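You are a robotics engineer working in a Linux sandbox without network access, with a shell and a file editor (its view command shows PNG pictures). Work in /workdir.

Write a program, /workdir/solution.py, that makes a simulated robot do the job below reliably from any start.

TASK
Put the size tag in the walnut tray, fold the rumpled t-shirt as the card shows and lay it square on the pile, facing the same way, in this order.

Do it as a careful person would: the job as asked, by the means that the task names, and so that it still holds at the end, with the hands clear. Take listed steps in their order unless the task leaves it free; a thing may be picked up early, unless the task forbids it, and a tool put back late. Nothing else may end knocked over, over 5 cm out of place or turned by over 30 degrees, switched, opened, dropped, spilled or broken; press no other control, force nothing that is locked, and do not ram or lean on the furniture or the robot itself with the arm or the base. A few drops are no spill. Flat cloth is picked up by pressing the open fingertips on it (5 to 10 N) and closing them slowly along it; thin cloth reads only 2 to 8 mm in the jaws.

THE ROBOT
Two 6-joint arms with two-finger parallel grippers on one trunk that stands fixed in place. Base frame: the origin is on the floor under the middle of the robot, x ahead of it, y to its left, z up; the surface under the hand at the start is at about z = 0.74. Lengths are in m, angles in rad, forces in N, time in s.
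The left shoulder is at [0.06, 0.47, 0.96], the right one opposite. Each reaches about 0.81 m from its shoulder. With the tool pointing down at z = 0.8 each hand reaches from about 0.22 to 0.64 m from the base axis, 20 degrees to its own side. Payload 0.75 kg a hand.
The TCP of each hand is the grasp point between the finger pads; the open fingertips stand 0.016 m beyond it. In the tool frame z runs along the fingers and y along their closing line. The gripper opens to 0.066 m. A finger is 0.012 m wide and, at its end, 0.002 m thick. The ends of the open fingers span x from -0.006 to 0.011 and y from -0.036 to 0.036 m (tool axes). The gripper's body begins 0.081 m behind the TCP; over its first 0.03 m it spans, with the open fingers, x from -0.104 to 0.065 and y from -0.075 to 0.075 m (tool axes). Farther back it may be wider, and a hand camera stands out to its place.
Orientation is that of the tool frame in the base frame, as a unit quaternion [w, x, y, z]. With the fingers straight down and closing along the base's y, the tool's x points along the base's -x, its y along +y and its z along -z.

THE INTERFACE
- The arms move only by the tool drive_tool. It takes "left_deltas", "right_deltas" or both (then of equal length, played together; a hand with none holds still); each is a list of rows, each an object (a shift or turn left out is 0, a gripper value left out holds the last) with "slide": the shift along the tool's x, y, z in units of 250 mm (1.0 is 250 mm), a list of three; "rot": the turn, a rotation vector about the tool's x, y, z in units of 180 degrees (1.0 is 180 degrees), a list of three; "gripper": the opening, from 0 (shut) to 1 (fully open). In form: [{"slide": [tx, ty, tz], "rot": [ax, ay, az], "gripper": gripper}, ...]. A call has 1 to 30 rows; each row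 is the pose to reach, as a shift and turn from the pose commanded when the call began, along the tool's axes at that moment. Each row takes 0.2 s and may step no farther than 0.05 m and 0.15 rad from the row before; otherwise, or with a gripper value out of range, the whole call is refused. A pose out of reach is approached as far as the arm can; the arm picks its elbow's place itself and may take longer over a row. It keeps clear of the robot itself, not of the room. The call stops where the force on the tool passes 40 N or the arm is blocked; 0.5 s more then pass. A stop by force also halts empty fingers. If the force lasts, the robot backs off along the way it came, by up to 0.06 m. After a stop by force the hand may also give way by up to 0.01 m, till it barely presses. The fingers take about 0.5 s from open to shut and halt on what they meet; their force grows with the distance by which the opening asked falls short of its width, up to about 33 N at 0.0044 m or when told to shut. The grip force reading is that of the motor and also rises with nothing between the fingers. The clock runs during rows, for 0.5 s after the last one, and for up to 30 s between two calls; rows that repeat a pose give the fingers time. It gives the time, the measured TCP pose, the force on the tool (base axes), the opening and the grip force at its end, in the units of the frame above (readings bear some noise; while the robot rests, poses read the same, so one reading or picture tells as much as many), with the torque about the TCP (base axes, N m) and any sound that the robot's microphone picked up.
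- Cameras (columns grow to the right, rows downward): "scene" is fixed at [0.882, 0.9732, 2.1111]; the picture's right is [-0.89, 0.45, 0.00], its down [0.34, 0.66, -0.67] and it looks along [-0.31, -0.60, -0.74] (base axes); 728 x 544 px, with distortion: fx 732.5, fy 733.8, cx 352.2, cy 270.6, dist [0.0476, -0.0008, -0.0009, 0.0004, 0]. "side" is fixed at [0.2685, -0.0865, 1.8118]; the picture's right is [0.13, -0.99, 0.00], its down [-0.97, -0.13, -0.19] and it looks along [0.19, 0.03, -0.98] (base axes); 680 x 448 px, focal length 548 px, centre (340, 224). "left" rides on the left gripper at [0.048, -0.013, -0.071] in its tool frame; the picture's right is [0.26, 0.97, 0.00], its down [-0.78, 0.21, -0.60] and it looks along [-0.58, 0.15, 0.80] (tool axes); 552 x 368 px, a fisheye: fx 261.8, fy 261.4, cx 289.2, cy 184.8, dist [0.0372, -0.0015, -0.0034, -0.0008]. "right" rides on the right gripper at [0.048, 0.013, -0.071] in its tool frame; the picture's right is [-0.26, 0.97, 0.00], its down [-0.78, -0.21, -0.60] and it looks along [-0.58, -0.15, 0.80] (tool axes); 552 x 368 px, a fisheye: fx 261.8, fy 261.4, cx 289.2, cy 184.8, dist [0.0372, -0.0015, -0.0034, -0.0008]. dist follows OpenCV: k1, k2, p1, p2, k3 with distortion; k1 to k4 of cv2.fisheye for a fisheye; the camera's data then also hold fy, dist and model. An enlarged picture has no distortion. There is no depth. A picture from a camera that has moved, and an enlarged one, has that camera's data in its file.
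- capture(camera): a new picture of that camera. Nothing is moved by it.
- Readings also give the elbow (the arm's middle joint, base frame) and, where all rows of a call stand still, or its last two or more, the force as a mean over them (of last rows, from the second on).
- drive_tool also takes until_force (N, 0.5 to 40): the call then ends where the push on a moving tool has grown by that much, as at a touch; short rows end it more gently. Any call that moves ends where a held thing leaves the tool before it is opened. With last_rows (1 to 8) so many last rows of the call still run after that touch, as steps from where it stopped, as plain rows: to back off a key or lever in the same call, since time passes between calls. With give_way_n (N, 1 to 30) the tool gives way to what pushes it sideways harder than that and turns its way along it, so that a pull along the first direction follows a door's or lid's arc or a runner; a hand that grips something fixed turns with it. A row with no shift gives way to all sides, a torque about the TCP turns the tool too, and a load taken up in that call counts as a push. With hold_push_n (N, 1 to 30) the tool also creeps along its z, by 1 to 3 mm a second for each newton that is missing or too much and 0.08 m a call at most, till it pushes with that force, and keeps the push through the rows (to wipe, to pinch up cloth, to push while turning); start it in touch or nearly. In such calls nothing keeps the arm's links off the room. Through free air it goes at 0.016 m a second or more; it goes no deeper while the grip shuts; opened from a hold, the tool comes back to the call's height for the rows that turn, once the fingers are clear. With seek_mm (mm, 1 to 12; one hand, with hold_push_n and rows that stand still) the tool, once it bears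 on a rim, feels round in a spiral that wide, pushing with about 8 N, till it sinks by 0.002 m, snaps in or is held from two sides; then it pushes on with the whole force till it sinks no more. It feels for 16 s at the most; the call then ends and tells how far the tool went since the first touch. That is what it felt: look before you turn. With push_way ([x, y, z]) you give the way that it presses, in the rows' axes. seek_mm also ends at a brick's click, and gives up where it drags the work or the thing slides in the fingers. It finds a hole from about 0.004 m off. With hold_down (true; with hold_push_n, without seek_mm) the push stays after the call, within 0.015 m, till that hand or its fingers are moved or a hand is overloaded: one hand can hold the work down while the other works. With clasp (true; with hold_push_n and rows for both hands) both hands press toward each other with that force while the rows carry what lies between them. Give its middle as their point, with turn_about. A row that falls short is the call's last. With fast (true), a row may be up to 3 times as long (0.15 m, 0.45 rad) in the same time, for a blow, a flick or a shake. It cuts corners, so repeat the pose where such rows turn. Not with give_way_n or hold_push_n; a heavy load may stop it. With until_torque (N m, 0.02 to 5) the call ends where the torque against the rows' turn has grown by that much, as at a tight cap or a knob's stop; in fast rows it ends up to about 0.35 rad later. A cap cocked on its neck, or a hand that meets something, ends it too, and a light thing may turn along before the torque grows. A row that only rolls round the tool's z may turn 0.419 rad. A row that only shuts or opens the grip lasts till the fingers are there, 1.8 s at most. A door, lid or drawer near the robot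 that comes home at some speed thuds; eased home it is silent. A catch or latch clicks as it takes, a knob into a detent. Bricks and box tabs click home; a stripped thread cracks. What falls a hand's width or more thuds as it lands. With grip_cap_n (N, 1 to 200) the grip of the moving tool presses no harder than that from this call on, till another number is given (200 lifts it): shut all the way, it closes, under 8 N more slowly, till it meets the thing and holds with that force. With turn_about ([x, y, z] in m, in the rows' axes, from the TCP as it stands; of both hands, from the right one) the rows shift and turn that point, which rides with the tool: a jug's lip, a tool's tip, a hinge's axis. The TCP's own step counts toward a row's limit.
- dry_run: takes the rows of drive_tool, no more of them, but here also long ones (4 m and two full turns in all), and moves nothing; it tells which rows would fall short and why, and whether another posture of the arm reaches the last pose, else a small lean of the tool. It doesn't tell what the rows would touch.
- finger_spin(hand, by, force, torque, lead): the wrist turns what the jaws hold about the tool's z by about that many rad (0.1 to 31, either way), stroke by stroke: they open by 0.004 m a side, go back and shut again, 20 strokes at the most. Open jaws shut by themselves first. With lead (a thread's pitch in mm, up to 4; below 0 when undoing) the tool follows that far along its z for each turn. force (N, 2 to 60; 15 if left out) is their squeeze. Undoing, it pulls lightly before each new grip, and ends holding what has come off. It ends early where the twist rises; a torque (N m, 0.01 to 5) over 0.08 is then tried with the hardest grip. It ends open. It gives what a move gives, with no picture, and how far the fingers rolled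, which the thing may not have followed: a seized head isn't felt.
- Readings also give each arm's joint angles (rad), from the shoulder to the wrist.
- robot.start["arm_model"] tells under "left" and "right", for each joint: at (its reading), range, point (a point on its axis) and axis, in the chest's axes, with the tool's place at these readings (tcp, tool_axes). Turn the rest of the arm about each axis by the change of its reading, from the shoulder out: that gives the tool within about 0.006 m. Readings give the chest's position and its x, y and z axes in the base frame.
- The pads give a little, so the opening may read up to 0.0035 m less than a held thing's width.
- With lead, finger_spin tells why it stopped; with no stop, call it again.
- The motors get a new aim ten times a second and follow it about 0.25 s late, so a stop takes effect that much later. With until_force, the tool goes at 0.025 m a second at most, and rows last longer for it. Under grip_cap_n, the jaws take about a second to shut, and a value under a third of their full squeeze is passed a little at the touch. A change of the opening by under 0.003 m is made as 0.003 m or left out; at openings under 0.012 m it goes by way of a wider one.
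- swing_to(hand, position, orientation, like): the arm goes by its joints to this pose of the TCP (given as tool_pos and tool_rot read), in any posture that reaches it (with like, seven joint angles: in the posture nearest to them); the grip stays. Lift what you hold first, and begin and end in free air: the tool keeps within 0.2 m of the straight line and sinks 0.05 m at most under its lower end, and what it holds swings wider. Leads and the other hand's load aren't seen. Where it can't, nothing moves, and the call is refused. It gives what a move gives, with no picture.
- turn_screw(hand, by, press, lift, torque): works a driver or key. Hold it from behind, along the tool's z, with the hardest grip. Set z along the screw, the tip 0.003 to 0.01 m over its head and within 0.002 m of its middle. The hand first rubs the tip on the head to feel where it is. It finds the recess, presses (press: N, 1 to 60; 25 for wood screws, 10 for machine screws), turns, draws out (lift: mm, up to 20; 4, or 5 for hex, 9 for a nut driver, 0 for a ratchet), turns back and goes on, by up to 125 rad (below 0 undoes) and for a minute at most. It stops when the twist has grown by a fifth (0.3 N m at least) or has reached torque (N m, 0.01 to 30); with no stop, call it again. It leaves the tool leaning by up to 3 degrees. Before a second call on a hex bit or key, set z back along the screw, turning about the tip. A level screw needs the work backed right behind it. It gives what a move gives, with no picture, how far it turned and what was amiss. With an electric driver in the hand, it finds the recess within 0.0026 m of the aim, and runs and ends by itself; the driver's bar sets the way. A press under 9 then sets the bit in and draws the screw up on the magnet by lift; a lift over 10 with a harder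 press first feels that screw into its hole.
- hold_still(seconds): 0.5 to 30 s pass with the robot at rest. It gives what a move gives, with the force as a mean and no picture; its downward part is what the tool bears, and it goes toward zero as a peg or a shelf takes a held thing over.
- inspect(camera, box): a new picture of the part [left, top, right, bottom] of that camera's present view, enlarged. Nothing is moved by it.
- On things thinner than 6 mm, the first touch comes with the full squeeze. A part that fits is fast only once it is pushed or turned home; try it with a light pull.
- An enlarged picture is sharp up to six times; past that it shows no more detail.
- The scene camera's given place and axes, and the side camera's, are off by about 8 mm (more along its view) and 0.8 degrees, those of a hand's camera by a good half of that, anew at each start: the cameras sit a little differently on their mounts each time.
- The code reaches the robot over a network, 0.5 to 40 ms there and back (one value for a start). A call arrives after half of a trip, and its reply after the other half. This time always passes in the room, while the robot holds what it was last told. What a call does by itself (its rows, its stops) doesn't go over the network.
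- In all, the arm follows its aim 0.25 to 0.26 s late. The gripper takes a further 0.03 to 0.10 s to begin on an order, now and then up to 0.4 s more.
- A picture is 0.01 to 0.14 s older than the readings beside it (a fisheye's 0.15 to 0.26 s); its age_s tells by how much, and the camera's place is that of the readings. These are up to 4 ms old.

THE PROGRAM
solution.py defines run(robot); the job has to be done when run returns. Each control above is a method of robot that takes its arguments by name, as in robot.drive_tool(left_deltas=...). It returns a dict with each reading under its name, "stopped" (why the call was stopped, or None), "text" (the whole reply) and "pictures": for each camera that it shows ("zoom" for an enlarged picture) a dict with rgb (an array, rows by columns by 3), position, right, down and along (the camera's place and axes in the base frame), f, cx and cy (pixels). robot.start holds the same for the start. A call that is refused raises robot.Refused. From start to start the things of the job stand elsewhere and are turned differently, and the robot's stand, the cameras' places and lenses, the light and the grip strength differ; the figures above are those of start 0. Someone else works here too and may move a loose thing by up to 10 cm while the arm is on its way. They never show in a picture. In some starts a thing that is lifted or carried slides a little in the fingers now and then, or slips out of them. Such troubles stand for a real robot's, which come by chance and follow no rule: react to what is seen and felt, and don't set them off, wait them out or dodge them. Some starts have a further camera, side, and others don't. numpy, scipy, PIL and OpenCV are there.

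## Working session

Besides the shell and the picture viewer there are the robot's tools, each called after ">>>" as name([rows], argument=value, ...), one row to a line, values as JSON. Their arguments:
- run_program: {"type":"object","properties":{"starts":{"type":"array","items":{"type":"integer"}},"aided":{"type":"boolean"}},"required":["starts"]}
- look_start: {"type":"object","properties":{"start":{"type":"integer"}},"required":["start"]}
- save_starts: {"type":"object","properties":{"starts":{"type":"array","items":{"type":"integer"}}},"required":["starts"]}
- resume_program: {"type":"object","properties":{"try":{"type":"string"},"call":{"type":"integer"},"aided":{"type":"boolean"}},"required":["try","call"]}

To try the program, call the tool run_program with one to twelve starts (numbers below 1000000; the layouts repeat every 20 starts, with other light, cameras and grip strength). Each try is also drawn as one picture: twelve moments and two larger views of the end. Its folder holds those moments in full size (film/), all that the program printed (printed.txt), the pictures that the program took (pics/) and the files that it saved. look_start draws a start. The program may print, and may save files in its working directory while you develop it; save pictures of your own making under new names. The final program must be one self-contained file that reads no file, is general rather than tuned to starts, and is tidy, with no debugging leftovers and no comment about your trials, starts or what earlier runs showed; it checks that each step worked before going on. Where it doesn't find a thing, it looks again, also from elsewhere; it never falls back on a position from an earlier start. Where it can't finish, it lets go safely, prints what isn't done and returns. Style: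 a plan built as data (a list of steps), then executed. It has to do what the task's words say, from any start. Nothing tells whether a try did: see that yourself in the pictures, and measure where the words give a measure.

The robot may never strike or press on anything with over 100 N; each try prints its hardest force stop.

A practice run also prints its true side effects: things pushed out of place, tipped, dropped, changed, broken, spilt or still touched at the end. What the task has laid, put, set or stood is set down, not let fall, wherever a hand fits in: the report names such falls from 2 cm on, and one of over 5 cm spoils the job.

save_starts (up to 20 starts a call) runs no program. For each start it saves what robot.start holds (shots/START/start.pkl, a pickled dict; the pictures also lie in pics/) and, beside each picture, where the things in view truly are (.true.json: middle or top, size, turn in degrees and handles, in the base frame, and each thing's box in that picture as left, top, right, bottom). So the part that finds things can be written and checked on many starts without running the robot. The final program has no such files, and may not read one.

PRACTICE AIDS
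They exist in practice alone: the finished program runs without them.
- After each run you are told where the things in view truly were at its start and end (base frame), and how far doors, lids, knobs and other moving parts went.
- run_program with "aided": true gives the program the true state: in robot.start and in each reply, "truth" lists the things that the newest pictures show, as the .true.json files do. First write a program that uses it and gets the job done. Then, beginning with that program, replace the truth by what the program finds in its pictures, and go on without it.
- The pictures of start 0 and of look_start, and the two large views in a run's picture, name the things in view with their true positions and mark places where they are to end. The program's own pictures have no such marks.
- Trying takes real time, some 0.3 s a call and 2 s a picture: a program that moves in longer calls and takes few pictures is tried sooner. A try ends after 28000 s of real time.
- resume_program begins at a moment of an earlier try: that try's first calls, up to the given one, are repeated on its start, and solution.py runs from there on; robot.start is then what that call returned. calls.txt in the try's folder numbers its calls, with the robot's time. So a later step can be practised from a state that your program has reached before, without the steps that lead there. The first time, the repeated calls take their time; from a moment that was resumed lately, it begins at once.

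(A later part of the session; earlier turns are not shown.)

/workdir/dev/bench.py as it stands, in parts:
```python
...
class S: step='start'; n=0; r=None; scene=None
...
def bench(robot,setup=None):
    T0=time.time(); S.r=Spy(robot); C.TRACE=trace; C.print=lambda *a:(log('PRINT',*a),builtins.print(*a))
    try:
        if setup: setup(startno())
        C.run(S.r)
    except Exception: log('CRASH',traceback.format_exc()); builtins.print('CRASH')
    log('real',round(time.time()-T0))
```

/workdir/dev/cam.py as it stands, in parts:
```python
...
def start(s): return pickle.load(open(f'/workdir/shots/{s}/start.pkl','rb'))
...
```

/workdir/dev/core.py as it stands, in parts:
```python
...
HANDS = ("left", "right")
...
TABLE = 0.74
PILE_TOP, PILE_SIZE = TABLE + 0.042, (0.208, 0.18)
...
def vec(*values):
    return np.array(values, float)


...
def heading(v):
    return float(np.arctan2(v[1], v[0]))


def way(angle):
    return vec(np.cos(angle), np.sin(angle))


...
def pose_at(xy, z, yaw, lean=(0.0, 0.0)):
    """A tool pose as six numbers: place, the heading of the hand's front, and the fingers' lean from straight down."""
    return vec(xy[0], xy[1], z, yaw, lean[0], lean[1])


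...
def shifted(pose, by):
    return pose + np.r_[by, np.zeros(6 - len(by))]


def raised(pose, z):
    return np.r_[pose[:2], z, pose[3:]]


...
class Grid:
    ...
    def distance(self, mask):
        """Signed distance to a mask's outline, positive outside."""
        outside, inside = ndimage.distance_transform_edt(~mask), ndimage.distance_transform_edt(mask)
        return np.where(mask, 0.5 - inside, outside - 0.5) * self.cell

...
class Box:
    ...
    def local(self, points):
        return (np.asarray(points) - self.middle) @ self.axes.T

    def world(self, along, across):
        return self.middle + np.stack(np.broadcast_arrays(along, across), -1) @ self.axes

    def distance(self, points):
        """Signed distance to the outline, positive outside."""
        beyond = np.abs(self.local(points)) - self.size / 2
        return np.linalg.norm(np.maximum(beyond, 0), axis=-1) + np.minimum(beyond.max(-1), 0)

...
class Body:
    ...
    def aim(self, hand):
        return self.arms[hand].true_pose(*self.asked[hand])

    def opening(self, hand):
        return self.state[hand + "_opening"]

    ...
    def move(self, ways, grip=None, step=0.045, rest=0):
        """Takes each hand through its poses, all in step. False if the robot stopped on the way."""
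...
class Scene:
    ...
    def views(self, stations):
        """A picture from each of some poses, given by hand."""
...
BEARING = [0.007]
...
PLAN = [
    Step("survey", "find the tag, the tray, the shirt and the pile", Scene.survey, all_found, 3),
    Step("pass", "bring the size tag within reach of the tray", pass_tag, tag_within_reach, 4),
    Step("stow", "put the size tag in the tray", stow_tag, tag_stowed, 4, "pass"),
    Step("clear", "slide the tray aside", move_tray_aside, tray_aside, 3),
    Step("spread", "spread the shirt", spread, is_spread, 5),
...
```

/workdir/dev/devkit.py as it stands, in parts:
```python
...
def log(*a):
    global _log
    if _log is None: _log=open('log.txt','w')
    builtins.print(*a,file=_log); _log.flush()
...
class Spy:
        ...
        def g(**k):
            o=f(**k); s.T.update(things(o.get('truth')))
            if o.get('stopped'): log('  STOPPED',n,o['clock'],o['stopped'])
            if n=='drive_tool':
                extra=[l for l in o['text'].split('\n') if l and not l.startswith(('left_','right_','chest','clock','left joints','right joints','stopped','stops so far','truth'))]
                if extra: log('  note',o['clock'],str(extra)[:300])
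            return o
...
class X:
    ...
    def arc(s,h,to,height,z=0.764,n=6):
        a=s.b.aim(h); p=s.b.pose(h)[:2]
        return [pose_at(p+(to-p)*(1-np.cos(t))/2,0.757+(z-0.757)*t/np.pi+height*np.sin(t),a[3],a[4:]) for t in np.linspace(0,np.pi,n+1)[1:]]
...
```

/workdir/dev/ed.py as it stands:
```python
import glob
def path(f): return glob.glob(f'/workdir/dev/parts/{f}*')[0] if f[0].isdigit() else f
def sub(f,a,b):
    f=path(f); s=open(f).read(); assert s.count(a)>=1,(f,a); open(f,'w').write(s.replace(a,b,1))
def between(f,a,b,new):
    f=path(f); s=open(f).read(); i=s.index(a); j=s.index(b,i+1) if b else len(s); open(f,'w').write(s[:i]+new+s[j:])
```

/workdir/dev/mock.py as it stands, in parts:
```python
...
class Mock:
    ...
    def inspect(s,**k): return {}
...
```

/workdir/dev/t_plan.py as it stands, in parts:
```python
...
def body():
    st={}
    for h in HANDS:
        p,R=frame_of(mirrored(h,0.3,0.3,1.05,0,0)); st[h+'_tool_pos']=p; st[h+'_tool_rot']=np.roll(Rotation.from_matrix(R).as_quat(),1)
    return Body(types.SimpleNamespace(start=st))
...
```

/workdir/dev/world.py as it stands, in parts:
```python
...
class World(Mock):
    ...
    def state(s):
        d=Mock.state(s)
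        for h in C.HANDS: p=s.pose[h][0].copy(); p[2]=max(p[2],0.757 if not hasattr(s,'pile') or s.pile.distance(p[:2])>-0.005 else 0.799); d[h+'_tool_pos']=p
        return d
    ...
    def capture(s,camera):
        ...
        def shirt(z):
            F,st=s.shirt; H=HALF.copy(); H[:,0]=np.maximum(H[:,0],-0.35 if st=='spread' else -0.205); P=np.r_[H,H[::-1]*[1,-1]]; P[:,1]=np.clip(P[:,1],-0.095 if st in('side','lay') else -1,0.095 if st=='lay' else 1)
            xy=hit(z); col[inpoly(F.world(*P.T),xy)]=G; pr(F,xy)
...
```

```bash
cd /workdir/dev; cat world.py
```

```text
"""kinematic stand-in with a drawn table: checks reach, row limits and the flow of the plan in every layout"""
import sys,os,pickle,json,glob,numpy as np,cv2,time
sys.path.insert(0,'/workdir/dev')
import core as C, bench as Bn, devkit
from mock import Mock,Refused
from core import Box,vec,way
EDGE={0:.198,1:.243,2:.192,3:.17,4:.297,5:.21,6:.177,7:.198,8:.195,9:.297,10:.297,11:.183,12:.249,13:.204,14:.25,15:.2,16:.21,17:.24,18:.18,19:.297}
HALF=np.array([(-.415,0),(-.415,.155),(-.17,.155),(-.175,.185),(-.09,.235),(-.025,.13),(-.003,.068),(.0135,.054),(0,0)])
HEAP=np.array([(-.104,.057),(-.06,.0),(-.06,-.05),(-.027,-.114),(.02,-.07),(.08,-.03),(.09,.04),(.05,.1),(-.03,.075)])
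def inpoly(P,xy):
    o=P.min(0)-0.01; m=np.zeros((np.ceil((P.max(0)+0.01-o)/0.001)).astype(int),np.uint8); cv2.fillPoly(m,[np.int32((P-o)[:,::-1]/0.001)],1)
    i=((xy-o)/0.001+0.5).astype(int); ok=(i>=0).all(-1)&(i<m.shape).all(-1); r=np.zeros(len(xy),bool); r[ok]=m[i[ok,0],i[ok,1]]>0; return r
class World(Mock):
    def __init__(s,k):
        Mock.__init__(s,'022_start13'); T={}
        for f in glob.glob(f'/workdir/shots/{k%20}/pics/*.true.json'):
            T.update(devkit.things(json.load(open(f))))
        g=lambda n,o,size:Box(T[n]['centre'][:2],np.radians(T[n]['yaw']+o),size)
        s.tag=g('size tag',0,C.TAG_SIZE); s.pile=g('top',90,C.PILE_SIZE) if 'top' in T else Box(s.tag.middle+[0.024,-0.005],s.tag.angle+1.5,C.PILE_SIZE); s.tray=g('walnut tray',0,(.13,.13)) if 'walnut tray' in T else Box((.55,.4),0.2,(.13,.13))
        s.heap=vec(*T['shirt']['centre'][:2]); s.edge=EDGE[k%20]; s.shirt=None; s.held={}; s.rays={}; s.home=(s.pile,s.tray)
        c=[t for n,t in T.items() if n.startswith('foldin')]; s.card=Box(c[0]['centre'][:2],np.radians(c[0]['yaw']+90),(0.16,0.43)) if c else Box((s.edge+0.58,0),0,(0.16,0.43))
    def state(s):
        d=Mock.state(s)
        for h in C.HANDS: p=s.pose[h][0].copy(); p[2]=max(p[2],0.757 if not hasattr(s,'pile') or s.pile.distance(p[:2])>-0.005 else 0.799); d[h+'_tool_pos']=p
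        return d
    def hand(s,h): p=C.pose_of(*s.pose[h]); return Box(p[:2]+0.016*p[4:],p[3],(0,0)),p[2]
    def drive_tool(s,**k):
        before={h:s.hand(h) for h in C.HANDS}; g0=dict(s.g); Mock.drive_tool(s,**k)
        follow=lambda B,a,b:B.moved(b.world(*a.local(B.middle)),B.angle+C.wrap(b.angle-a.angle))
        for h in C.HANDS:
            (a,za),(b,zb)=before[h],s.hand(h); what=s.held.get(h)
            if what in('tag','tray'): s.tag=follow(s.tag,a,b)
            if what=='tray': s.tray=follow(s.tray,a,b)
            if s.g[h]>0.06 and za<0.775 and zb<0.775 and Bn.S.step in('fetch','pile'):
                a=a.moved(a.middle+max(s.pile.distance(a.middle),0)*1.1*C.unit(b.middle-a.middle)); on=s.shirt and s.shirt[1]=='lay'
                if on: s.shirt=(follow(s.shirt[0],a,b),'lay')
                s.pile=follow(s.pile,a,b)
            if s.g[h]<0.004 and not what and zb<0.82: s.held[h]='tag' if s.tag.distance(b.middle)<-0.008 else 'tray' if abs(s.tray.distance(b.middle)+0.004)<0.012 else 'cloth'
            elif s.g[h]>0.004 and what and s.g[h]!=g0[h]:
                del s.held[h]
                if what=='cloth' and h=='right':
                    L=s.hand('left')[0].middle; m=(L+b.middle)/2; ang=C.heading(L-b.middle); st=Bn.S.step
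                    if st=='spread': s.shirt=(Box(m-(0.345 if m[0]>0.5 else -0.02)*way(0),np.pi+0.15,(0,0)),st)
                    if st=='hem': s.shirt=(Box(m-0.2*way(0),np.pi,(0,0)),st)
                    if st=='side': s.shirt=(Box(b.middle+[0.07,-0.04],-np.pi/2,(0,0)),st)
                    if st=='lay': F=Box(m,ang-np.pi+0.035,(0,0)); s.shirt=(F.moved(F.world(0.11,-0.06)),st)
            if h in s.held: s.g[h]={'tag':0.038,'tray':0.006,'cloth':0.005}[s.held[h]]
        return s.state()
    def capture(s,camera):
        v=[v for v in s.V if v.hand==camera][0]; p,R=s.state()[camera+'_tool_pos'],s.pose[camera][1]; ax=v.mount_axes@R.T; pos=p+R@v.mount_place; F=s.field[camera]
        if camera not in s.rays: s.rays[camera]=v.rays(np.argwhere(F)[:,::-1])
        d=s.rays[camera]@ax; d[:,2]=np.minimum(d[:,2],-0.05); hit=lambda z:pos[:2]+d[:,:2]*((z-pos[2])/d[:,2])[:,None]
        col=np.zeros((len(d),3)); col[:]=(180,165,135); xy=hit(0.74); col[xy[:,0]<s.edge]=(85,85,85); col[s.card.distance(xy)<0]=(190,190,190); G=(55,110,70)
        def pr(F,xy): m=np.nonzero(np.abs(xy-F.middle).max(1)<0.2)[0]; w=C.print_model(F.local(xy[m]))[:,None]; col[m]=col[m]*(1-w)+w*vec(230,225,200)
        def shirt(z):
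            F,st=s.shirt; H=HALF.copy(); H[:,0]=np.maximum(H[:,0],-0.35 if st=='spread' else -0.205); P=np.r_[H,H[::-1]*[1,-1]]; P[:,1]=np.clip(P[:,1],-0.095 if st in('side','lay') else -1,0.095 if st=='lay' else 1)
            xy=hit(z); col[inpoly(F.world(*P.T),xy)]=G; pr(F,xy)
        if s.shirt is None: col[inpoly(HEAP+s.heap,hit(0.745))]=G
        elif s.shirt[1]!='lay': shirt(0.745)
        col[s.tray.distance(hit(0.758))<0]=(95,68,55); col[s.pile.distance(hit(0.765))<0]=G; pr(s.pile.moved(s.pile.world(0.104,0)),hit(0.782))
        if s.shirt and s.shirt[1]=='lay': shirt(0.794)
        col[s.tag.distance(hit(0.8 if s.pile.distance(s.tag.middle)<0 else 0.76))<0]=(205,172,125)
        rgb=v.rgb.copy(); rgb[F]=col
        return {'pictures':{camera:dict(rgb=rgb,position=pos,right=ax[0],down=ax[1],along=ax[2],f=v.focal[0],fy=v.focal[1],cx=v.centre[0],cy=v.centre[1],dist=v.lens[3::-1])}}
if __name__=='__main__':
    import builtins
    for k in map(int,sys.argv[1:]):
        d=f'/tmp/world_start{k}'; os.makedirs(d,exist_ok=True); os.chdir(d); w=World(k); devkit._log=None; Bn.S.n=0
        C.calibrate=lambda *a:None; cf=C.clear_field; C.clear_field=lambda V:w.field[V[0].hand]; t=time.time(); Bn.bench(w); C.clear_field=cf
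        L=open('log.txt').read().split('\n'); print(k,'t',round(w.t),'cpu',round(time.time()-t),' '.join(l.split()[1]+('' if 'True' in l else '!') for l in L if l.startswith('result')),'| off',(1000*(w.pile.middle-w.home[0].middle)).round(),(1000*(w.tray.middle-w.home[1].middle)).round())
        if any('CRASH' in l for l in L): print('\n'.join(L[-9:]))
```

```bash
cd /workdir/dev; python3 - <<'EOF'
from ed import *
between('world.py',"            if s.g[h]>0.06 and za<0.775","                if on:","""            if s.g[h]>0.06 and za<0.7985 and zb<0.7985 and Bn.S.step in('fetch','pile'):
                on=s.shirt and s.shirt[1]=='lay'
""")
sub('world.py',"ang-np.pi+0.035","ang-np.pi")
sub('world.py',"F.world(0.11,-0.06)","F.world(0.11,-0.08)")
sub('world.py',"Bn.bench(w); C","Bn.bench(w,SETUP); C")
sub('world.py',"    import builtins\n","    import builtins\n    SETUP=__import__(os.environ['EXP']).setup if 'EXP' in os.environ else None\n")
sub('world.py',"    def capture(s,camera):","    def inspect(s,camera,box): return {'pictures':{}}\n    def capture(s,camera):")
EOF
cat > exp025.py <<'EOF'
import sys; sys.path.insert(0,'/workdir/dev')
import numpy as np, core as C, cv2, pickle
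from core import *
from bench import bench, S, log
def zoom(name,xy,cams=('side','scene'),half=0.2):
    for cam in cams:
        P=S.r.start.get('pictures',{}).get(cam)
        if P is None: continue
        d=np.r_[xy,0.8]-P['position']; z=d@P['along']; u,v=P['cx']+P['f']*(d@P['right'])/z,P['cy']+P['f']*(d@P['down'])/z; r=P['f']*half/z; H,W=P['rgb'].shape[:2]
        try: Z=S.r.inspect(camera=cam,box=[int(max(u-r,0)),int(max(v-r,0)),int(min(u+r,W)),int(min(v+r,H))])['pictures']['zoom']
        except Exception as e: log('nozoom',repr(e)[:200]); continue
        Z=dict(Z); Z['rgb']=cv2.imencode('.jpg',Z['rgb'],[cv2.IMWRITE_JPEG_QUALITY,92])[1]; pickle.dump((Z,dict(S.r.T)),open(f'z_{name}_{cam}.pkl','wb'))
def course(td,ht,wt,slack,skew):
    first=[(td+0.09,0.36),(td+0.07,0.31),(td,0.245),(wt,ht)]; arc=[]
    hinge,end=vec(wt,0.0),vec(0.068,0.028); a1=heading(end-hinge); r1=np.linalg.norm(end-hinge)
    for f in (0.15,0.4,0.6,0.8,1): arc.append(tuple(hinge+(ht+f*(r1-ht)-slack*np.sin(np.pi*f))*way(np.pi/2+f*(a1-np.pi/2))))
    return first+arc,[skew]*4+[skew*0.8,skew*0.4,0,0,0]
def setup(k):
    rng=np.random.default_rng(k); old=C.drape; C.BEARING[0]=0.007; N=8
    cols=[rng.permutation(np.linspace(a,b,N)) for a,b in ((-0.05,0.0),(0.145,0.195),(-0.125,-0.085),(0,0.04),(-0.01,0.03))]
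    def drape(body,end,line,toward,crs,z=TABLE,**kw):
        ok=old(body,end,line,toward,crs,z,**kw)
        if crs is not C.LAST_FOLD: return ok
        base={h:body.aim(h) for h in HANDS}; mid=end-0.068*toward; zoom('lay0',mid)
        for i,p in enumerate(list(zip(*cols))+[(-0.025,0.172,-0.1,0.02,0.008)]):
            pts,sk=course(*p); pts=[(0.068,0.08),(0.02,0.2),(0.04,0.375)]+pts; sk=[0,0,0]+sk
            W={h:[raised(shifted(base[h],(w-0.068+(s if h=='left' else 0))*toward),z+up) for (w,up),s in zip(pts,sk)] for h in HANDS}
            try: ok=body.move(W,step=0.04)
            except Failed as e: log('FAILED',e); continue
            if not ok: body.move({h:W[h][-4:] for h in HANDS},step=0.04)
            log('variant',i+1,*np.round(p,4),ok,*[body.opening(h) for h in HANDS],body.state['clock']); zoom(f'lay{i+1}',mid,('side',) if i%3 else ('side','scene'))
        return ok
    C.drape=drape
    oldslide=C.slide_pile
    def slide(scene,goal,top):
        C.BEARING[0]=(0.004,0.007,0.010)[(k+(top>PILE_TOP+0.01))%3]; log('bearing',C.BEARING[0]); S.z=getattr(S,'z',0)+1
        if top>PILE_TOP+0.01: zoom(f'before{S.z}',scene.pile.middle)
        oldslide(scene,goal,top)
    C.slide_pile=slide
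    oldpark=C.park
    def park(scene): oldpark(scene); scene.views([{'right':pose_at((0.33,-0.1),1.05,0.3)}]); zoom('end',scene.pile.middle)
    C.PLAN[-1]=C.PLAN[-1]._replace(action=park)
def run(robot): bench(robot,setup)
EOF
(EXP=exp025 OMP_NUM_THREADS=1 python3 world.py 0 4 2>&1 | tail -12) & (EXP=exp025 OMP_NUM_THREADS=1 python3 world.py 18 9 2>&1 | tail -12); wait; grep -a "slid\|bears\|variant\|FAILED" /tmp/world_start9/log.txt | cut -c1-200 | head -30
```

```text
Not done: find the tag, the tray, the shirt and the pile; bring the size tag within reach of the tray; put the size tag in the tray; slide the tray aside; spread the shirt; fold the hem to the collar; fold one side and sleeve in; bring the pile within reach of both hands; fold the other side in and lay the shirt square on the pile; put the pile back in its place; put the tray back in its place; take the hands clear.
18 t 47 cpu 33 survey! survey! survey! | off [0. 0.] [0. 0.]
Not done: find the tag, the tray, the shirt and the pile; bring the size tag within reach of the tray; put the size tag in the tray; slide the tray aside; spread the shirt; fold the hem to the collar; fold one side and sleeve in; bring the pile within reach of both hands; fold the other side in and lay the shirt square on the pile; put the pile back in its place; put the tray back in its place; take the hands clear.
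9 t 47 cpu 31 survey! survey! survey! | off [0. 0.] [0. 0.]
Not done: find the tag, the tray, the shirt and the pile; bring the size tag within reach of the tray; put the size tag in the tray; slide the tray aside; spread the shirt; fold the hem to the collar; fold one side and sleeve in; bring the pile within reach of both hands; fold the other side in and lay the shirt square on the pile; put the pile back in its place; put the tray back in its place; take the hands clear.
0 t 47 cpu 33 survey! survey! survey! | off [0. 0.] [0. 0.]
Not done: find the tag, the tray, the shirt and the pile; bring the size tag within reach of the tray; put the size tag in the tray; slide the tray aside; spread the shirt; fold the hem to the collar; fold one side and sleeve in; bring the pile within reach of both hands; fold the other side in and lay the shirt square on the pile; put the pile back in its place; put the tray back in its place; take the hands clear.
4 t 47 cpu 33 survey! survey! survey! | off [0. 0.] [0. 0.]
PRINT Not done: find the tag, the tray, the shirt and the pile; bring the size tag within reach of the tray; put the size tag in the tray; slide the tray aside; spread the shirt; fold the hem to the c
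```

```bash
cd /workdir/dev; python3 - <<'EOF'
from ed import *
sub('world.py',"        col[s.tag.distance(hit(0.8 if s.pile.distance(s.tag.middle)<0 else 0.76))<0]=(205,172,125)","""        xy=hit(0.8 if s.pile.distance(s.tag.middle)<0 else 0.76); col[s.tag.distance(xy)<0]=(205,172,125); l=s.tag.local(xy); col[(abs(l[:,0])<0.029)&(abs(l[:,1])<0.011)&(l[:,0]%0.008<0.005)]=(70,55,40)""")
EOF
(EXP=exp025 OMP_NUM_THREADS=1 python3 world.py 0 4 2>&1 | tail -12 | cut -c1-300) & (EXP=exp025 OMP_NUM_THREADS=1 python3 world.py 18 9 2>&1 | tail -12| cut -c1-300); wait; grep -a "slid\|bears\|variant\|FAILED" /tmp/world_start9/log.txt | cut -c1-200 | head -30
```

```text
The job is done.
18 t 294 cpu 45 survey pass stow clear spread hem side fetch lay pile tray park | off [-0. -0.] [0. 0.]
The job is done.
9 t 340 cpu 47 survey pass stow clear spread hem side fetch lay pile tray park | off [ 0. -0.] [0. 0.]
The job is done.
0 t 301 cpu 46 survey pass stow clear spread hem side fetch lay pile tray park | off [-0. -0.] [-0. -0.]
The job is done.
4 t 368 cpu 47 survey pass stow clear spread hem side fetch lay pile tray park | off [ 0. -0.] [0. 0.]
slide Box([ 0.5461 -0.4091], -20.0, [0.208 0.18 ]) to Box([ 0.422 -0.114], -17.2, [0.208 0.18 ]) [ 0.5461 -0.4091  0.798  -0.3494 -0.      0.    ] [ 0.422 -0.114  0.798 -0.3   -0.     0.   ]
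bears [ 0.     0.     0.001 -0.     0.    -0.   ] [0, 0, 0]
slid [ 0.     0.     0.001 -0.     0.     0.   ] [-0.    -0.    -0.003  0.     0.    -0.   ] [0, 0, 0]
variant 1 -0.0357 0.1593 -0.085 0.0 0.03 True 0.005 0.005 167.1
variant 2 -0.0071 0.195 -0.125 0.0229 0.0071 True 0.005 0.005 176.1
variant 3 -0.05 0.1521 -0.1079 0.0114 -0.0043 True 0.005 0.005 183.7
variant 4 -0.0214 0.1807 -0.0964 0.0057 0.0243 True 0.005 0.005 192.1
variant 5 -0.0143 0.1664 -0.1193 0.0171 -0.01 True 0.005 0.005 200.3
variant 6 -0.0429 0.145 -0.1021 0.0343 0.0186 True 0.005 0.005 207.7
variant 7 0.0 0.1736 -0.0907 0.04 0.0014 True 0.005 0.005 215.5
variant 8 -0.0286 0.1879 -0.1136 0.0286 0.0129 True 0.005 0.005 223.3
variant 9 -0.025 0.172 -0.1 0.02 0.008 True 0.005 0.005 231.1
variant 1 -0.0286 0.1593 -0.1193 0.0229 0.0014 True 0.005 0.005 239.3
variant 2 0.0 0.1521 -0.1079 0.0057 0.03 True 0.005 0.005 247.5
variant 3 -0.0143 0.1879 -0.0964 0.0343 -0.01 True 0.005 0.005 255.5
variant 4 -0.0357 0.195 -0.125 0.0286 0.0186 True 0.005 0.005 263.5
variant 5 -0.0214 0.145 -0.0907 0.04 0.0243 True 0.005 0.005 271.3
variant 6 -0.05 0.1736 -0.085 0.0171 0.0071 True 0.005 0.005 278.7
variant 7 -0.0071 0.1664 -0.1021 0.0114 -0.0043 True 0.005 0.005 287.5
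variant 8 -0.0429 0.1807 -0.1136 0.0 0.0129 True 0.005 0.005 295.5
variant 9 -0.025 0.172 -0.1 0.02 0.008 True 0.005 0.005 303.3
slide Box([ 0.4219 -0.1136], -17.3, [0.208 0.18 ]) to Box([ 0.5461 -0.4091], -20.0, [0.208 0.18 ]) [ 0.4219 -0.1136  0.798  -0.3012 -0.      0.    ] [ 0.5461 -0.4091  0.798  -0.3494 -0.      0.    ]
bears [ 0.    -0.     0.001  0.     0.    -0.   ] [0, 0, 0]
slid [ 0.    -0.     0.001  0.     0.    -0.   ] [-0.    -0.    -0.007  0.     0.    -0.   ] [0, 0, 0]
```

```bash
cd /workdir/dev; cp core.py core_025.py; cp exp025.py ../solution.py
```

```text
(no output)
```

>>> run_program(starts=[121,123,124,127,128,130,131,132,133,134,138,139], aided=true)

```text
start 121: the program ran to its end; ended at 346 s after 211 calls; force stops 0; side effects: shirt pile was pushed out of place; picture: runs/025_start121/film.png
truly, at the start (base frame, m): size tag middle [0.428, -0.279, 0.791], turned -91.0 degrees; walnut tray top [0.458, 0.407, 0.745], turned -74.0 degrees; rumpled green t-shirt middle [0.498, 0.158, 0.773], its own corners (two of the hem, then the upper outer ends) [[0.445, 0.079, 0.742], [0.424, 0.255, 0.745], [0.493, 0.226, 0.741], [0.501, 0.136, 0.741]], the middle of its top edge [0.515, 0.223, 0.742], 18% lying open; folded green t-shirt middle [0.452, -0.287, 0.771], turned -95.0 degrees; folded green t-shirt middle [0.462, -0.289, 0.75], turned -98.0 degrees; walnut tray middle [0.458, 0.407, 0.751], turned -74.0 degrees
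truly, at the end (base frame, m): size tag middle [0.454, 0.405, 0.754], turned -164.0 degrees; walnut tray top [0.458, 0.407, 0.745], turned -74.0 degrees; rumpled green t-shirt middle [0.44, -0.327, 0.769], its own corners (two of the hem, then the upper outer ends) [[0.533, -0.334, 0.746], [0.507, -0.325, 0.767], [0.457, -0.273, 0.795], [0.46, -0.361, 0.749]], the middle of its top edge [0.544, -0.386, 0.755], 16% lying open; walnut tray middle [0.458, 0.407, 0.751], turned -74.0 degrees; folded green t-shirt middle [0.443, -0.173, 0.771], turned -117.0 degrees; folded green t-shirt middle [0.436, -0.203, 0.75], turned -109.0 degrees
Not done: fold the other side in and lay the shirt square on the pile.

start 123: the program ran to its end; ended at 410 s after 289 calls; force stops 1, the hardest at 40 N; side effects: shirt pile was pushed out of place; picture: runs/025_start123/film.png
truly, at the start (base frame, m): size tag middle [0.389, -0.249, 0.791], turned -108.0 degrees; walnut tray top [0.353, 0.361, 0.745], turned -57.0 degrees; rumpled green t-shirt middle [0.364, 0.058, 0.773], its own corners (two of the hem, then the upper outer ends) [[0.318, -0.024, 0.742], [0.283, 0.149, 0.745], [0.354, 0.126, 0.741], [0.369, 0.037, 0.741]], the middle of its top edge [0.377, 0.124, 0.742], 18% lying open; folded green t-shirt middle [0.409, -0.263, 0.771], turned -113.0 degrees; folded green t-shirt middle [0.419, -0.259, 0.75], turned -115.0 degrees; walnut tray middle [0.353, 0.361, 0.751], turned -57.0 degrees; folding card middle [0.748, -0.122, 0.873], turned -111.0 degrees
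truly, at the end (base frame, m): size tag middle [0.348, 0.364, 0.754], turned -58.0 degrees; walnut tray top [0.35, 0.365, 0.745], turned -57.0 degrees; rumpled green t-shirt middle [0.38, -0.28, 0.767], its own corners (two of the hem, then the upper outer ends) [[0.488, -0.312, 0.754], [0.46, -0.262, 0.777], [0.398, -0.236, 0.788], [0.413, -0.284, 0.753]], the middle of its top edge [0.482, -0.346, 0.742], 15% lying open; walnut tray middle [0.35, 0.365, 0.751], turned -57.0 degrees; folded green t-shirt middle [0.427, -0.151, 0.771], turned -109.0 degrees; folded green t-shirt middle [0.429, -0.159, 0.75], turned -111.0 degrees
After trying to put the pile back in its place: the pile is not to be seen.
After trying to put the pile back in its place: the pile is not to be seen.
Not done: fold the other side in and lay the shirt square on the pile; put the pile back in its place.

start 124: the program ran to its end; ended at 407 s after 265 calls; force stops 1, the hardest at 40 N; side effects: shirt pile was pushed out of place; picture: runs/025_start124/film.png
truly, at the start (base frame, m): size tag middle [0.543, -0.336, 0.791], turned -91.0 degrees; walnut tray top [0.498, 0.335, 0.745], turned -127.0 degrees; rumpled green t-shirt middle [0.562, 0.096, 0.773], its own corners (two of the hem, then the upper outer ends) [[0.5, 0.025, 0.742], [0.501, 0.202, 0.745], [0.566, 0.165, 0.741], [0.562, 0.075, 0.741]], the middle of its top edge [0.587, 0.159, 0.742], 19% lying open; folded green t-shirt middle [0.567, -0.344, 0.771], turned -95.0 degrees; folded green t-shirt middle [0.577, -0.346, 0.75], turned -98.0 degrees; walnut tray middle [0.498, 0.335, 0.751], turned -127.0 degrees
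truly, at the end (base frame, m): size tag middle [0.496, 0.336, 0.754], turned 140.0 degrees; walnut tray top [0.498, 0.339, 0.745], turned -129.0 degrees; rumpled green t-shirt middle [0.547, -0.343, 0.759], its own corners (two of the hem, then the upper outer ends) [[0.622, -0.351, 0.744], [0.608, -0.31, 0.741], [0.567, -0.275, 0.741], [0.557, -0.363, 0.754]], the middle of its top edge [0.661, -0.369, 0.754], 20% lying open; walnut tray middle [0.498, 0.339, 0.751], turned -129.0 degrees; folded green t-shirt middle [0.434, -0.119, 0.771], turned -103.0 degrees; folded green t-shirt middle [0.446, -0.126, 0.75], turned -106.0 degrees
Not done: fold the other side in and lay the shirt square on the pile.

start 127: the program ran to its end; ended at 435 s after 290 calls; force stops 0; side effects: shirt pile was pushed out of place; picture: runs/025_start127/film.png
truly, at the start (base frame, m): size tag middle [0.484, -0.407, 0.791], turned -59.0 degrees; walnut tray top [0.416, 0.366, 0.745], turned -57.0 degrees; rumpled green t-shirt middle [0.49, 0.068, 0.773], its own corners (two of the hem, then the upper outer ends) [[0.425, -0.001, 0.742], [0.433, 0.176, 0.745], [0.496, 0.136, 0.741], [0.489, 0.047, 0.741]], the middle of its top edge [0.518, 0.129, 0.742], 18% lying open; walnut tray middle [0.416, 0.366, 0.751], turned -57.0 degrees; folded green t-shirt middle [0.509, -0.4, 0.771], turned -63.0 degrees; folded green t-shirt middle [0.515, -0.395, 0.75], turned -66.0 degrees; folding card middle [0.745, 0.013, 0.873], turned -102.0 degrees
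truly, at the end (base frame, m): size tag middle [0.415, 0.373, 0.754], turned -58.0 degrees; walnut tray top [0.414, 0.372, 0.745], turned -58.0 degrees; rumpled green t-shirt middle [0.472, -0.388, 0.762], its own corners (two of the hem, then the upper outer ends) [[0.461, -0.384, 0.767], [0.468, -0.325, 0.749], [0.526, -0.325, 0.747], [0.515, -0.398, 0.761]], the middle of its top edge [0.544, -0.343, 0.762], 20% lying open; walnut tray middle [0.414, 0.372, 0.751], turned -58.0 degrees; folded green t-shirt middle [0.427, -0.168, 0.771], turned -95.0 degrees; folded green t-shirt middle [0.414, -0.136, 0.75], turned -103.0 degrees
After trying to put the pile back in its place: the pile is not to be seen.
Not done: fold the other side in and lay the shirt square on the pile; put the pile back in its place.

start 128: the program ran to its end; ended at 388 s after 305 calls; force stops 1, the hardest at 40 N; side effects: none; picture: runs/025_start128/film.png
truly, at the start (base frame, m): size tag middle [0.501, -0.35, 0.791], turned -86.0 degrees; walnut tray top [0.351, 0.353, 0.745], turned -79.0 degrees; rumpled green t-shirt middle [0.443, 0.085, 0.773], its own corners (two of the hem, then the upper outer ends) [[0.364, 0.033, 0.742], [0.412, 0.203, 0.745], [0.465, 0.15, 0.741], [0.437, 0.065, 0.741]], the middle of its top edge [0.484, 0.139, 0.742], 18% lying open; walnut tray middle [0.351, 0.353, 0.751], turned -79.0 degrees; folded green t-shirt middle [0.526, -0.356, 0.771], turned -91.0 degrees; folded green t-shirt middle [0.536, -0.354, 0.75], turned -94.0 degrees; folding card middle [0.743, 0.003, 0.873], turned -81.0 degrees
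truly, at the end (base frame, m): size tag middle [0.361, 0.353, 0.754], turned -171.0 degrees; walnut tray top [0.358, 0.355, 0.745], turned -81.0 degrees; rumpled green t-shirt middle [0.371, 0.122, 0.748], its own corners (two of the hem, then the upper outer ends) [[0.492, 0.002, 0.742], [0.331, 0.037, 0.741], [0.367, 0.132, 0.741], [0.586, 0.112, 0.75]], the middle of its top edge [0.346, 0.019, 0.748], 45% lying open; walnut tray middle [0.358, 0.355, 0.751], turned -81.0 degrees; folded green t-shirt middle [0.513, -0.336, 0.771], turned -90.0 degrees
After trying to bring the pile within reach of both hands: the pile is not to be seen.
After trying to bring the pile within reach of both hands: the pile is not to be seen.
After trying to bring the pile within reach of both hands: the pile is not to be seen.
Trying to fold the other side in and lay the shirt square on the pile: the pile is not to be seen.
After trying to fold the other side in and lay the shirt square on the pile: the shirt's print doesn't show.
Not done: bring the pile within reach of both hands; fold the other side in and lay the shirt square on the pile.

start 130: the program ran to its end; ended at 450 s after 312 calls; force stops 1, the hardest at 40 N; side effects: shirt pile was pushed out of place; shirt pile was pushed out of place; picture: runs/025_start130/film.png
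truly, at the start (base frame, m): size tag middle [0.53, -0.365, 0.791], turned -96.0 degrees; walnut tray top [0.402, 0.24, 0.745], turned -79.0 degrees; rumpled green t-shirt middle [0.545, -0.029, 0.773], its own corners (two of the hem, then the upper outer ends) [[0.492, -0.108, 0.742], [0.47, 0.067, 0.745], [0.54, 0.039, 0.741], [0.548, -0.051, 0.741]], the middle of its top edge [0.562, 0.036, 0.742], 18% lying open; folded green t-shirt middle [0.553, -0.374, 0.771], turned -101.0 degrees; folded green t-shirt middle [0.563, -0.377, 0.75], turned -103.0 degrees; walnut tray middle [0.402, 0.24, 0.751], turned -79.0 degrees
truly, at the end (base frame, m): size tag middle [0.398, 0.256, 0.754], turned -81.0 degrees; walnut tray top [0.399, 0.25, 0.745], turned -80.0 degrees; rumpled green t-shirt middle [0.508, -0.285, 0.763], its own corners (two of the hem, then the upper outer ends) [[0.575, -0.343, 0.745], [0.566, -0.284, 0.741], [0.506, -0.227, 0.756], [0.493, -0.311, 0.759]], the middle of its top edge [0.582, -0.367, 0.765], 20% lying open; walnut tray middle [0.399, 0.25, 0.751], turned -80.0 degrees; folded green t-shirt middle [0.429, -0.124, 0.75], turned -105.0 degrees
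After trying to put the pile back in its place: the pile is not to be seen.
After trying to put the pile back in its place: the pile is not to be seen.
After trying to put the pile back in its place: the pile is not to be seen.
Not done: put the pile back in its place.

start 131: the program ran to its end; ended at 278 s after 216 calls; force stops 1, the hardest at 47 N; side effects: shirt pile was pushed out of place; shirt pile was pushed out of place; picture: runs/025_start131/film.png
truly, at the start (base frame, m): size tag middle [0.372, -0.328, 0.791], turned -113.0 degrees; walnut tray top [0.424, 0.411, 0.745], turned -88.0 degrees; rumpled green t-shirt middle [0.397, 0.12, 0.773], its own corners (two of the hem, then the upper outer ends) [[0.319, 0.065, 0.742], [0.363, 0.236, 0.745], [0.417, 0.185, 0.741], [0.392, 0.099, 0.741]], the middle of its top edge [0.436, 0.174, 0.742], 18% lying open; walnut tray middle [0.424, 0.411, 0.751], turned -88.0 degrees; folded green t-shirt middle [0.391, -0.344, 0.771], turned -117.0 degrees; folded green t-shirt middle [0.4, -0.34, 0.75], turned -120.0 degrees; folding card middle [0.769, 0.013, 0.873], turned -101.0 degrees
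truly, at the end (base frame, m): size tag middle [0.418, 0.408, 0.754], turned -177.0 degrees; walnut tray top [0.424, 0.411, 0.745], turned -88.0 degrees; rumpled green t-shirt middle [0.373, 0.128, 0.749], its own corners (two of the hem, then the upper outer ends) [[0.482, 0.029, 0.742], [0.275, 0.067, 0.744], [0.352, 0.11, 0.741], [0.586, 0.117, 0.749]], the middle of its top edge [0.351, 0.013, 0.744], 45% lying open; folded green t-shirt middle [0.421, -0.099, 0.771], turned -110.0 degrees; folded green t-shirt middle [0.416, -0.173, 0.75], turned -118.0 degrees; folding card middle [0.772, 0.013, 0.873], turned -100.0 degrees
After trying to bring the pile within reach of both hands: the pile is not to be seen.
Trying to fold the other side in and lay the shirt square on the pile: the pile is not to be seen.
CRASH

start 132: the program ran to its end; ended at 485 s after 312 calls; force stops 0; side effects: shirt pile was pushed out of place; picture: runs/025_start132/film.png
truly, at the start (base frame, m): size tag middle [0.434, -0.321, 0.791], turned -75.0 degrees; walnut tray top [0.531, 0.261, 0.745], turned -69.0 degrees; rumpled green t-shirt middle [0.53, -0.016, 0.773], its own corners (two of the hem, then the upper outer ends) [[0.508, -0.108, 0.742], [0.428, 0.05, 0.745], [0.503, 0.047, 0.741], [0.54, -0.035, 0.741]], the middle of its top edge [0.524, 0.052, 0.742], 19% lying open; walnut tray middle [0.531, 0.261, 0.751], turned -69.0 degrees; folded green t-shirt middle [0.459, -0.321, 0.771], turned -80.0 degrees; folded green t-shirt middle [0.47, -0.309, 0.75], turned -82.0 degrees
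truly, at the end (base frame, m): size tag middle [0.516, 0.264, 0.754], turned -160.0 degrees; walnut tray top [0.525, 0.264, 0.745], turned -70.0 degrees; rumpled green t-shirt middle [0.455, -0.367, 0.769], its own corners (two of the hem, then the upper outer ends) [[0.546, -0.346, 0.742], [0.513, -0.355, 0.762], [0.473, -0.311, 0.784], [0.5, -0.399, 0.749]], the middle of its top edge [0.57, -0.399, 0.755], 16% lying open; walnut tray middle [0.525, 0.264, 0.751], turned -70.0 degrees; folded green t-shirt middle [0.432, -0.215, 0.771], turned -96.0 degrees; folded green t-shirt middle [0.436, -0.253, 0.75], turned -97.0 degrees
Trying to put the size tag in the tray: the size tag was missed.
Not done: fold the other side in and lay the shirt square on the pile.

start 133: the program ran to its end; ended at 425 s after 280 calls; force stops 0; side effects: shirt pile was pushed out of place; shirt pile was pushed out of place; picture: runs/025_start133/film.png
truly, at the start (base frame, m): size tag middle [0.394, -0.37, 0.791], turned -67.0 degrees; walnut tray top [0.341, 0.335, 0.745], turned -58.0 degrees; rumpled green t-shirt middle [0.482, 0.085, 0.773], its own corners (two of the hem, then the upper outer ends) [[0.461, -0.008, 0.742], [0.379, 0.149, 0.745], [0.454, 0.147, 0.741], [0.493, 0.066, 0.741]], the middle of its top edge [0.476, 0.152, 0.742], 18% lying open; walnut tray middle [0.341, 0.335, 0.751], turned -58.0 degrees; folded green t-shirt middle [0.419, -0.367, 0.771], turned -72.0 degrees; folded green t-shirt middle [0.428, -0.357, 0.75], turned -74.0 degrees
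truly, at the end (base frame, m): size tag middle [0.339, 0.34, 0.754], turned -62.0 degrees; walnut tray top [0.34, 0.339, 0.745], turned -60.0 degrees; rumpled green t-shirt middle [0.412, -0.384, 0.759], its own corners (two of the hem, then the upper outer ends) [[0.326, -0.333, 0.786], [0.431, -0.327, 0.747], [0.471, -0.379, 0.779], [0.454, -0.354, 0.753]], the middle of its top edge [0.572, -0.379, 0.747], 28% lying open; walnut tray middle [0.34, 0.339, 0.751], turned -60.0 degrees; folded green t-shirt middle [0.415, -0.101, 0.771], turned -102.0 degrees; folded green t-shirt middle [0.399, -0.159, 0.75], turned -102.0 degrees
The job is done.

start 134: the program ran to its end; ended at 424 s after 342 calls; force stops 0; side effects: shirt pile was pushed out of place; picture: runs/025_start134/film.png
truly, at the start (base frame, m): size tag middle [0.461, -0.266, 0.791], turned -88.0 degrees; walnut tray top [0.414, 0.284, 0.745], turned -110.0 degrees; rumpled green t-shirt middle [0.458, 0.023, 0.773], its own corners (two of the hem, then the upper outer ends) [[0.437, -0.069, 0.742], [0.356, 0.088, 0.745], [0.43, 0.085, 0.741], [0.469, 0.004, 0.741]], the middle of its top edge [0.452, 0.09, 0.742], 18% lying open; folded green t-shirt middle [0.485, -0.272, 0.771], turned -93.0 degrees; folded green t-shirt middle [0.495, -0.272, 0.75], turned -96.0 degrees; walnut tray middle [0.414, 0.284, 0.751], turned -110.0 degrees
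truly, at the end (base frame, m): size tag middle [0.407, 0.292, 0.754], turned 162.0 degrees; walnut tray top [0.412, 0.293, 0.745], turned -109.0 degrees; rumpled green t-shirt middle [0.382, 0.127, 0.749], its own corners (two of the hem, then the upper outer ends) [[0.502, 0.048, 0.759], [0.285, 0.036, 0.741], [0.379, 0.113, 0.741], [0.587, 0.111, 0.748]], the middle of its top edge [0.351, 0.015, 0.746], 41% lying open; walnut tray middle [0.412, 0.293, 0.751], turned -109.0 degrees; folded green t-shirt middle [0.463, -0.245, 0.766], turned -98.0 degrees
After trying to bring the pile within reach of both hands: the pile is not to be seen.
After trying to bring the pile within reach of both hands: the pile is not to be seen.
After trying to bring the pile within reach of both hands: the pile is not to be seen.
Trying to fold the other side in and lay the shirt square on the pile: the pile is not to be seen.
After trying to fold the other side in and lay the shirt square on the pile: the shirt's print doesn't show.
After trying to put the pile back in its place: the pile is not to be seen.
After trying to put the pile back in its place: the pile is not to be seen.
After trying to put the pile back in its place: the pile is not to be seen.
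Not done: bring the pile within reach of both hands; fold the other side in and lay the shirt square on the pile; put the pile back in its place.

start 138: the program ran to its end; ended at 231 s after 156 calls; force stops 0; side effects: shirt pile was pushed out of place; shirt pile was pushed out of place; picture: runs/025_start138/film.png
truly, at the start (base frame, m): size tag middle [0.459, -0.404, 0.791], turned -115.0 degrees; walnut tray top [0.346, 0.251, 0.745], turned -102.0 degrees; rumpled green t-shirt middle [0.386, -0.077, 0.773], its own corners (two of the hem, then the upper outer ends) [[0.356, -0.167, 0.742], [0.29, -0.003, 0.745], [0.364, -0.012, 0.741], [0.395, -0.097, 0.741]], the middle of its top edge [0.386, -0.01, 0.742], 18% lying open; walnut tray middle [0.346, 0.251, 0.751], turned -102.0 degrees; folded green t-shirt middle [0.477, -0.421, 0.771], turned -120.0 degrees; folded green t-shirt middle [0.486, -0.418, 0.75], turned -123.0 degrees
truly, at the end (base frame, m): size tag middle [0.377, 0.382, 0.754], turned 169.0 degrees; walnut tray top [0.376, 0.384, 0.745], turned -101.0 degrees; rumpled green t-shirt middle [0.377, 0.135, 0.752], its own corners (two of the hem, then the upper outer ends) [[0.43, 0.076, 0.742], [0.266, 0.084, 0.754], [0.301, 0.085, 0.748], [0.588, 0.138, 0.754]], the middle of its top edge [0.375, 0.008, 0.75], 45% lying open; folded green t-shirt middle [0.463, -0.296, 0.75], turned -122.0 degrees; folded green t-shirt middle [0.414, -0.125, 0.764], turned -117.0 degrees
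Trying to fold the other side in and lay the shirt square on the pile: the pile is not to be seen.
CRASH

start 139: the program ran to its end; ended at 457 s after 292 calls; force stops 1, the hardest at 40 N; side effects: shirt pile was pushed out of place; picture: runs/025_start139/film.png
truly, at the start (base frame, m): size tag middle [0.489, -0.399, 0.791], turned -88.0 degrees; walnut tray top [0.429, 0.316, 0.745], turned -91.0 degrees; rumpled green t-shirt middle [0.527, -0.002, 0.773], its own corners (two of the hem, then the upper outer ends) [[0.48, -0.084, 0.742], [0.447, 0.09, 0.745], [0.518, 0.066, 0.741], [0.531, -0.023, 0.741]], the middle of its top edge [0.54, 0.064, 0.742], 18% lying open; walnut tray middle [0.429, 0.316, 0.751], turned -91.0 degrees; folded green t-shirt middle [0.514, -0.405, 0.771], turned -92.0 degrees; folded green t-shirt middle [0.524, -0.404, 0.75], turned -95.0 degrees
truly, at the end (base frame, m): size tag middle [0.432, 0.321, 0.754], turned 0.0 degrees; walnut tray top [0.43, 0.321, 0.745], turned -92.0 degrees; rumpled green t-shirt middle [0.542, -0.469, 0.765], its own corners (two of the hem, then the upper outer ends) [[0.619, -0.49, 0.754], [0.611, -0.464, 0.748], [0.573, -0.423, 0.781], [0.555, -0.498, 0.756]], the middle of its top edge [0.639, -0.532, 0.767], 18% lying open; walnut tray middle [0.43, 0.321, 0.751], turned -92.0 degrees; folded green t-shirt middle [0.513, -0.323, 0.771], turned -97.0 degrees; folded green t-shirt middle [0.521, -0.339, 0.75], turned -101.0 degrees
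The job is done.
```

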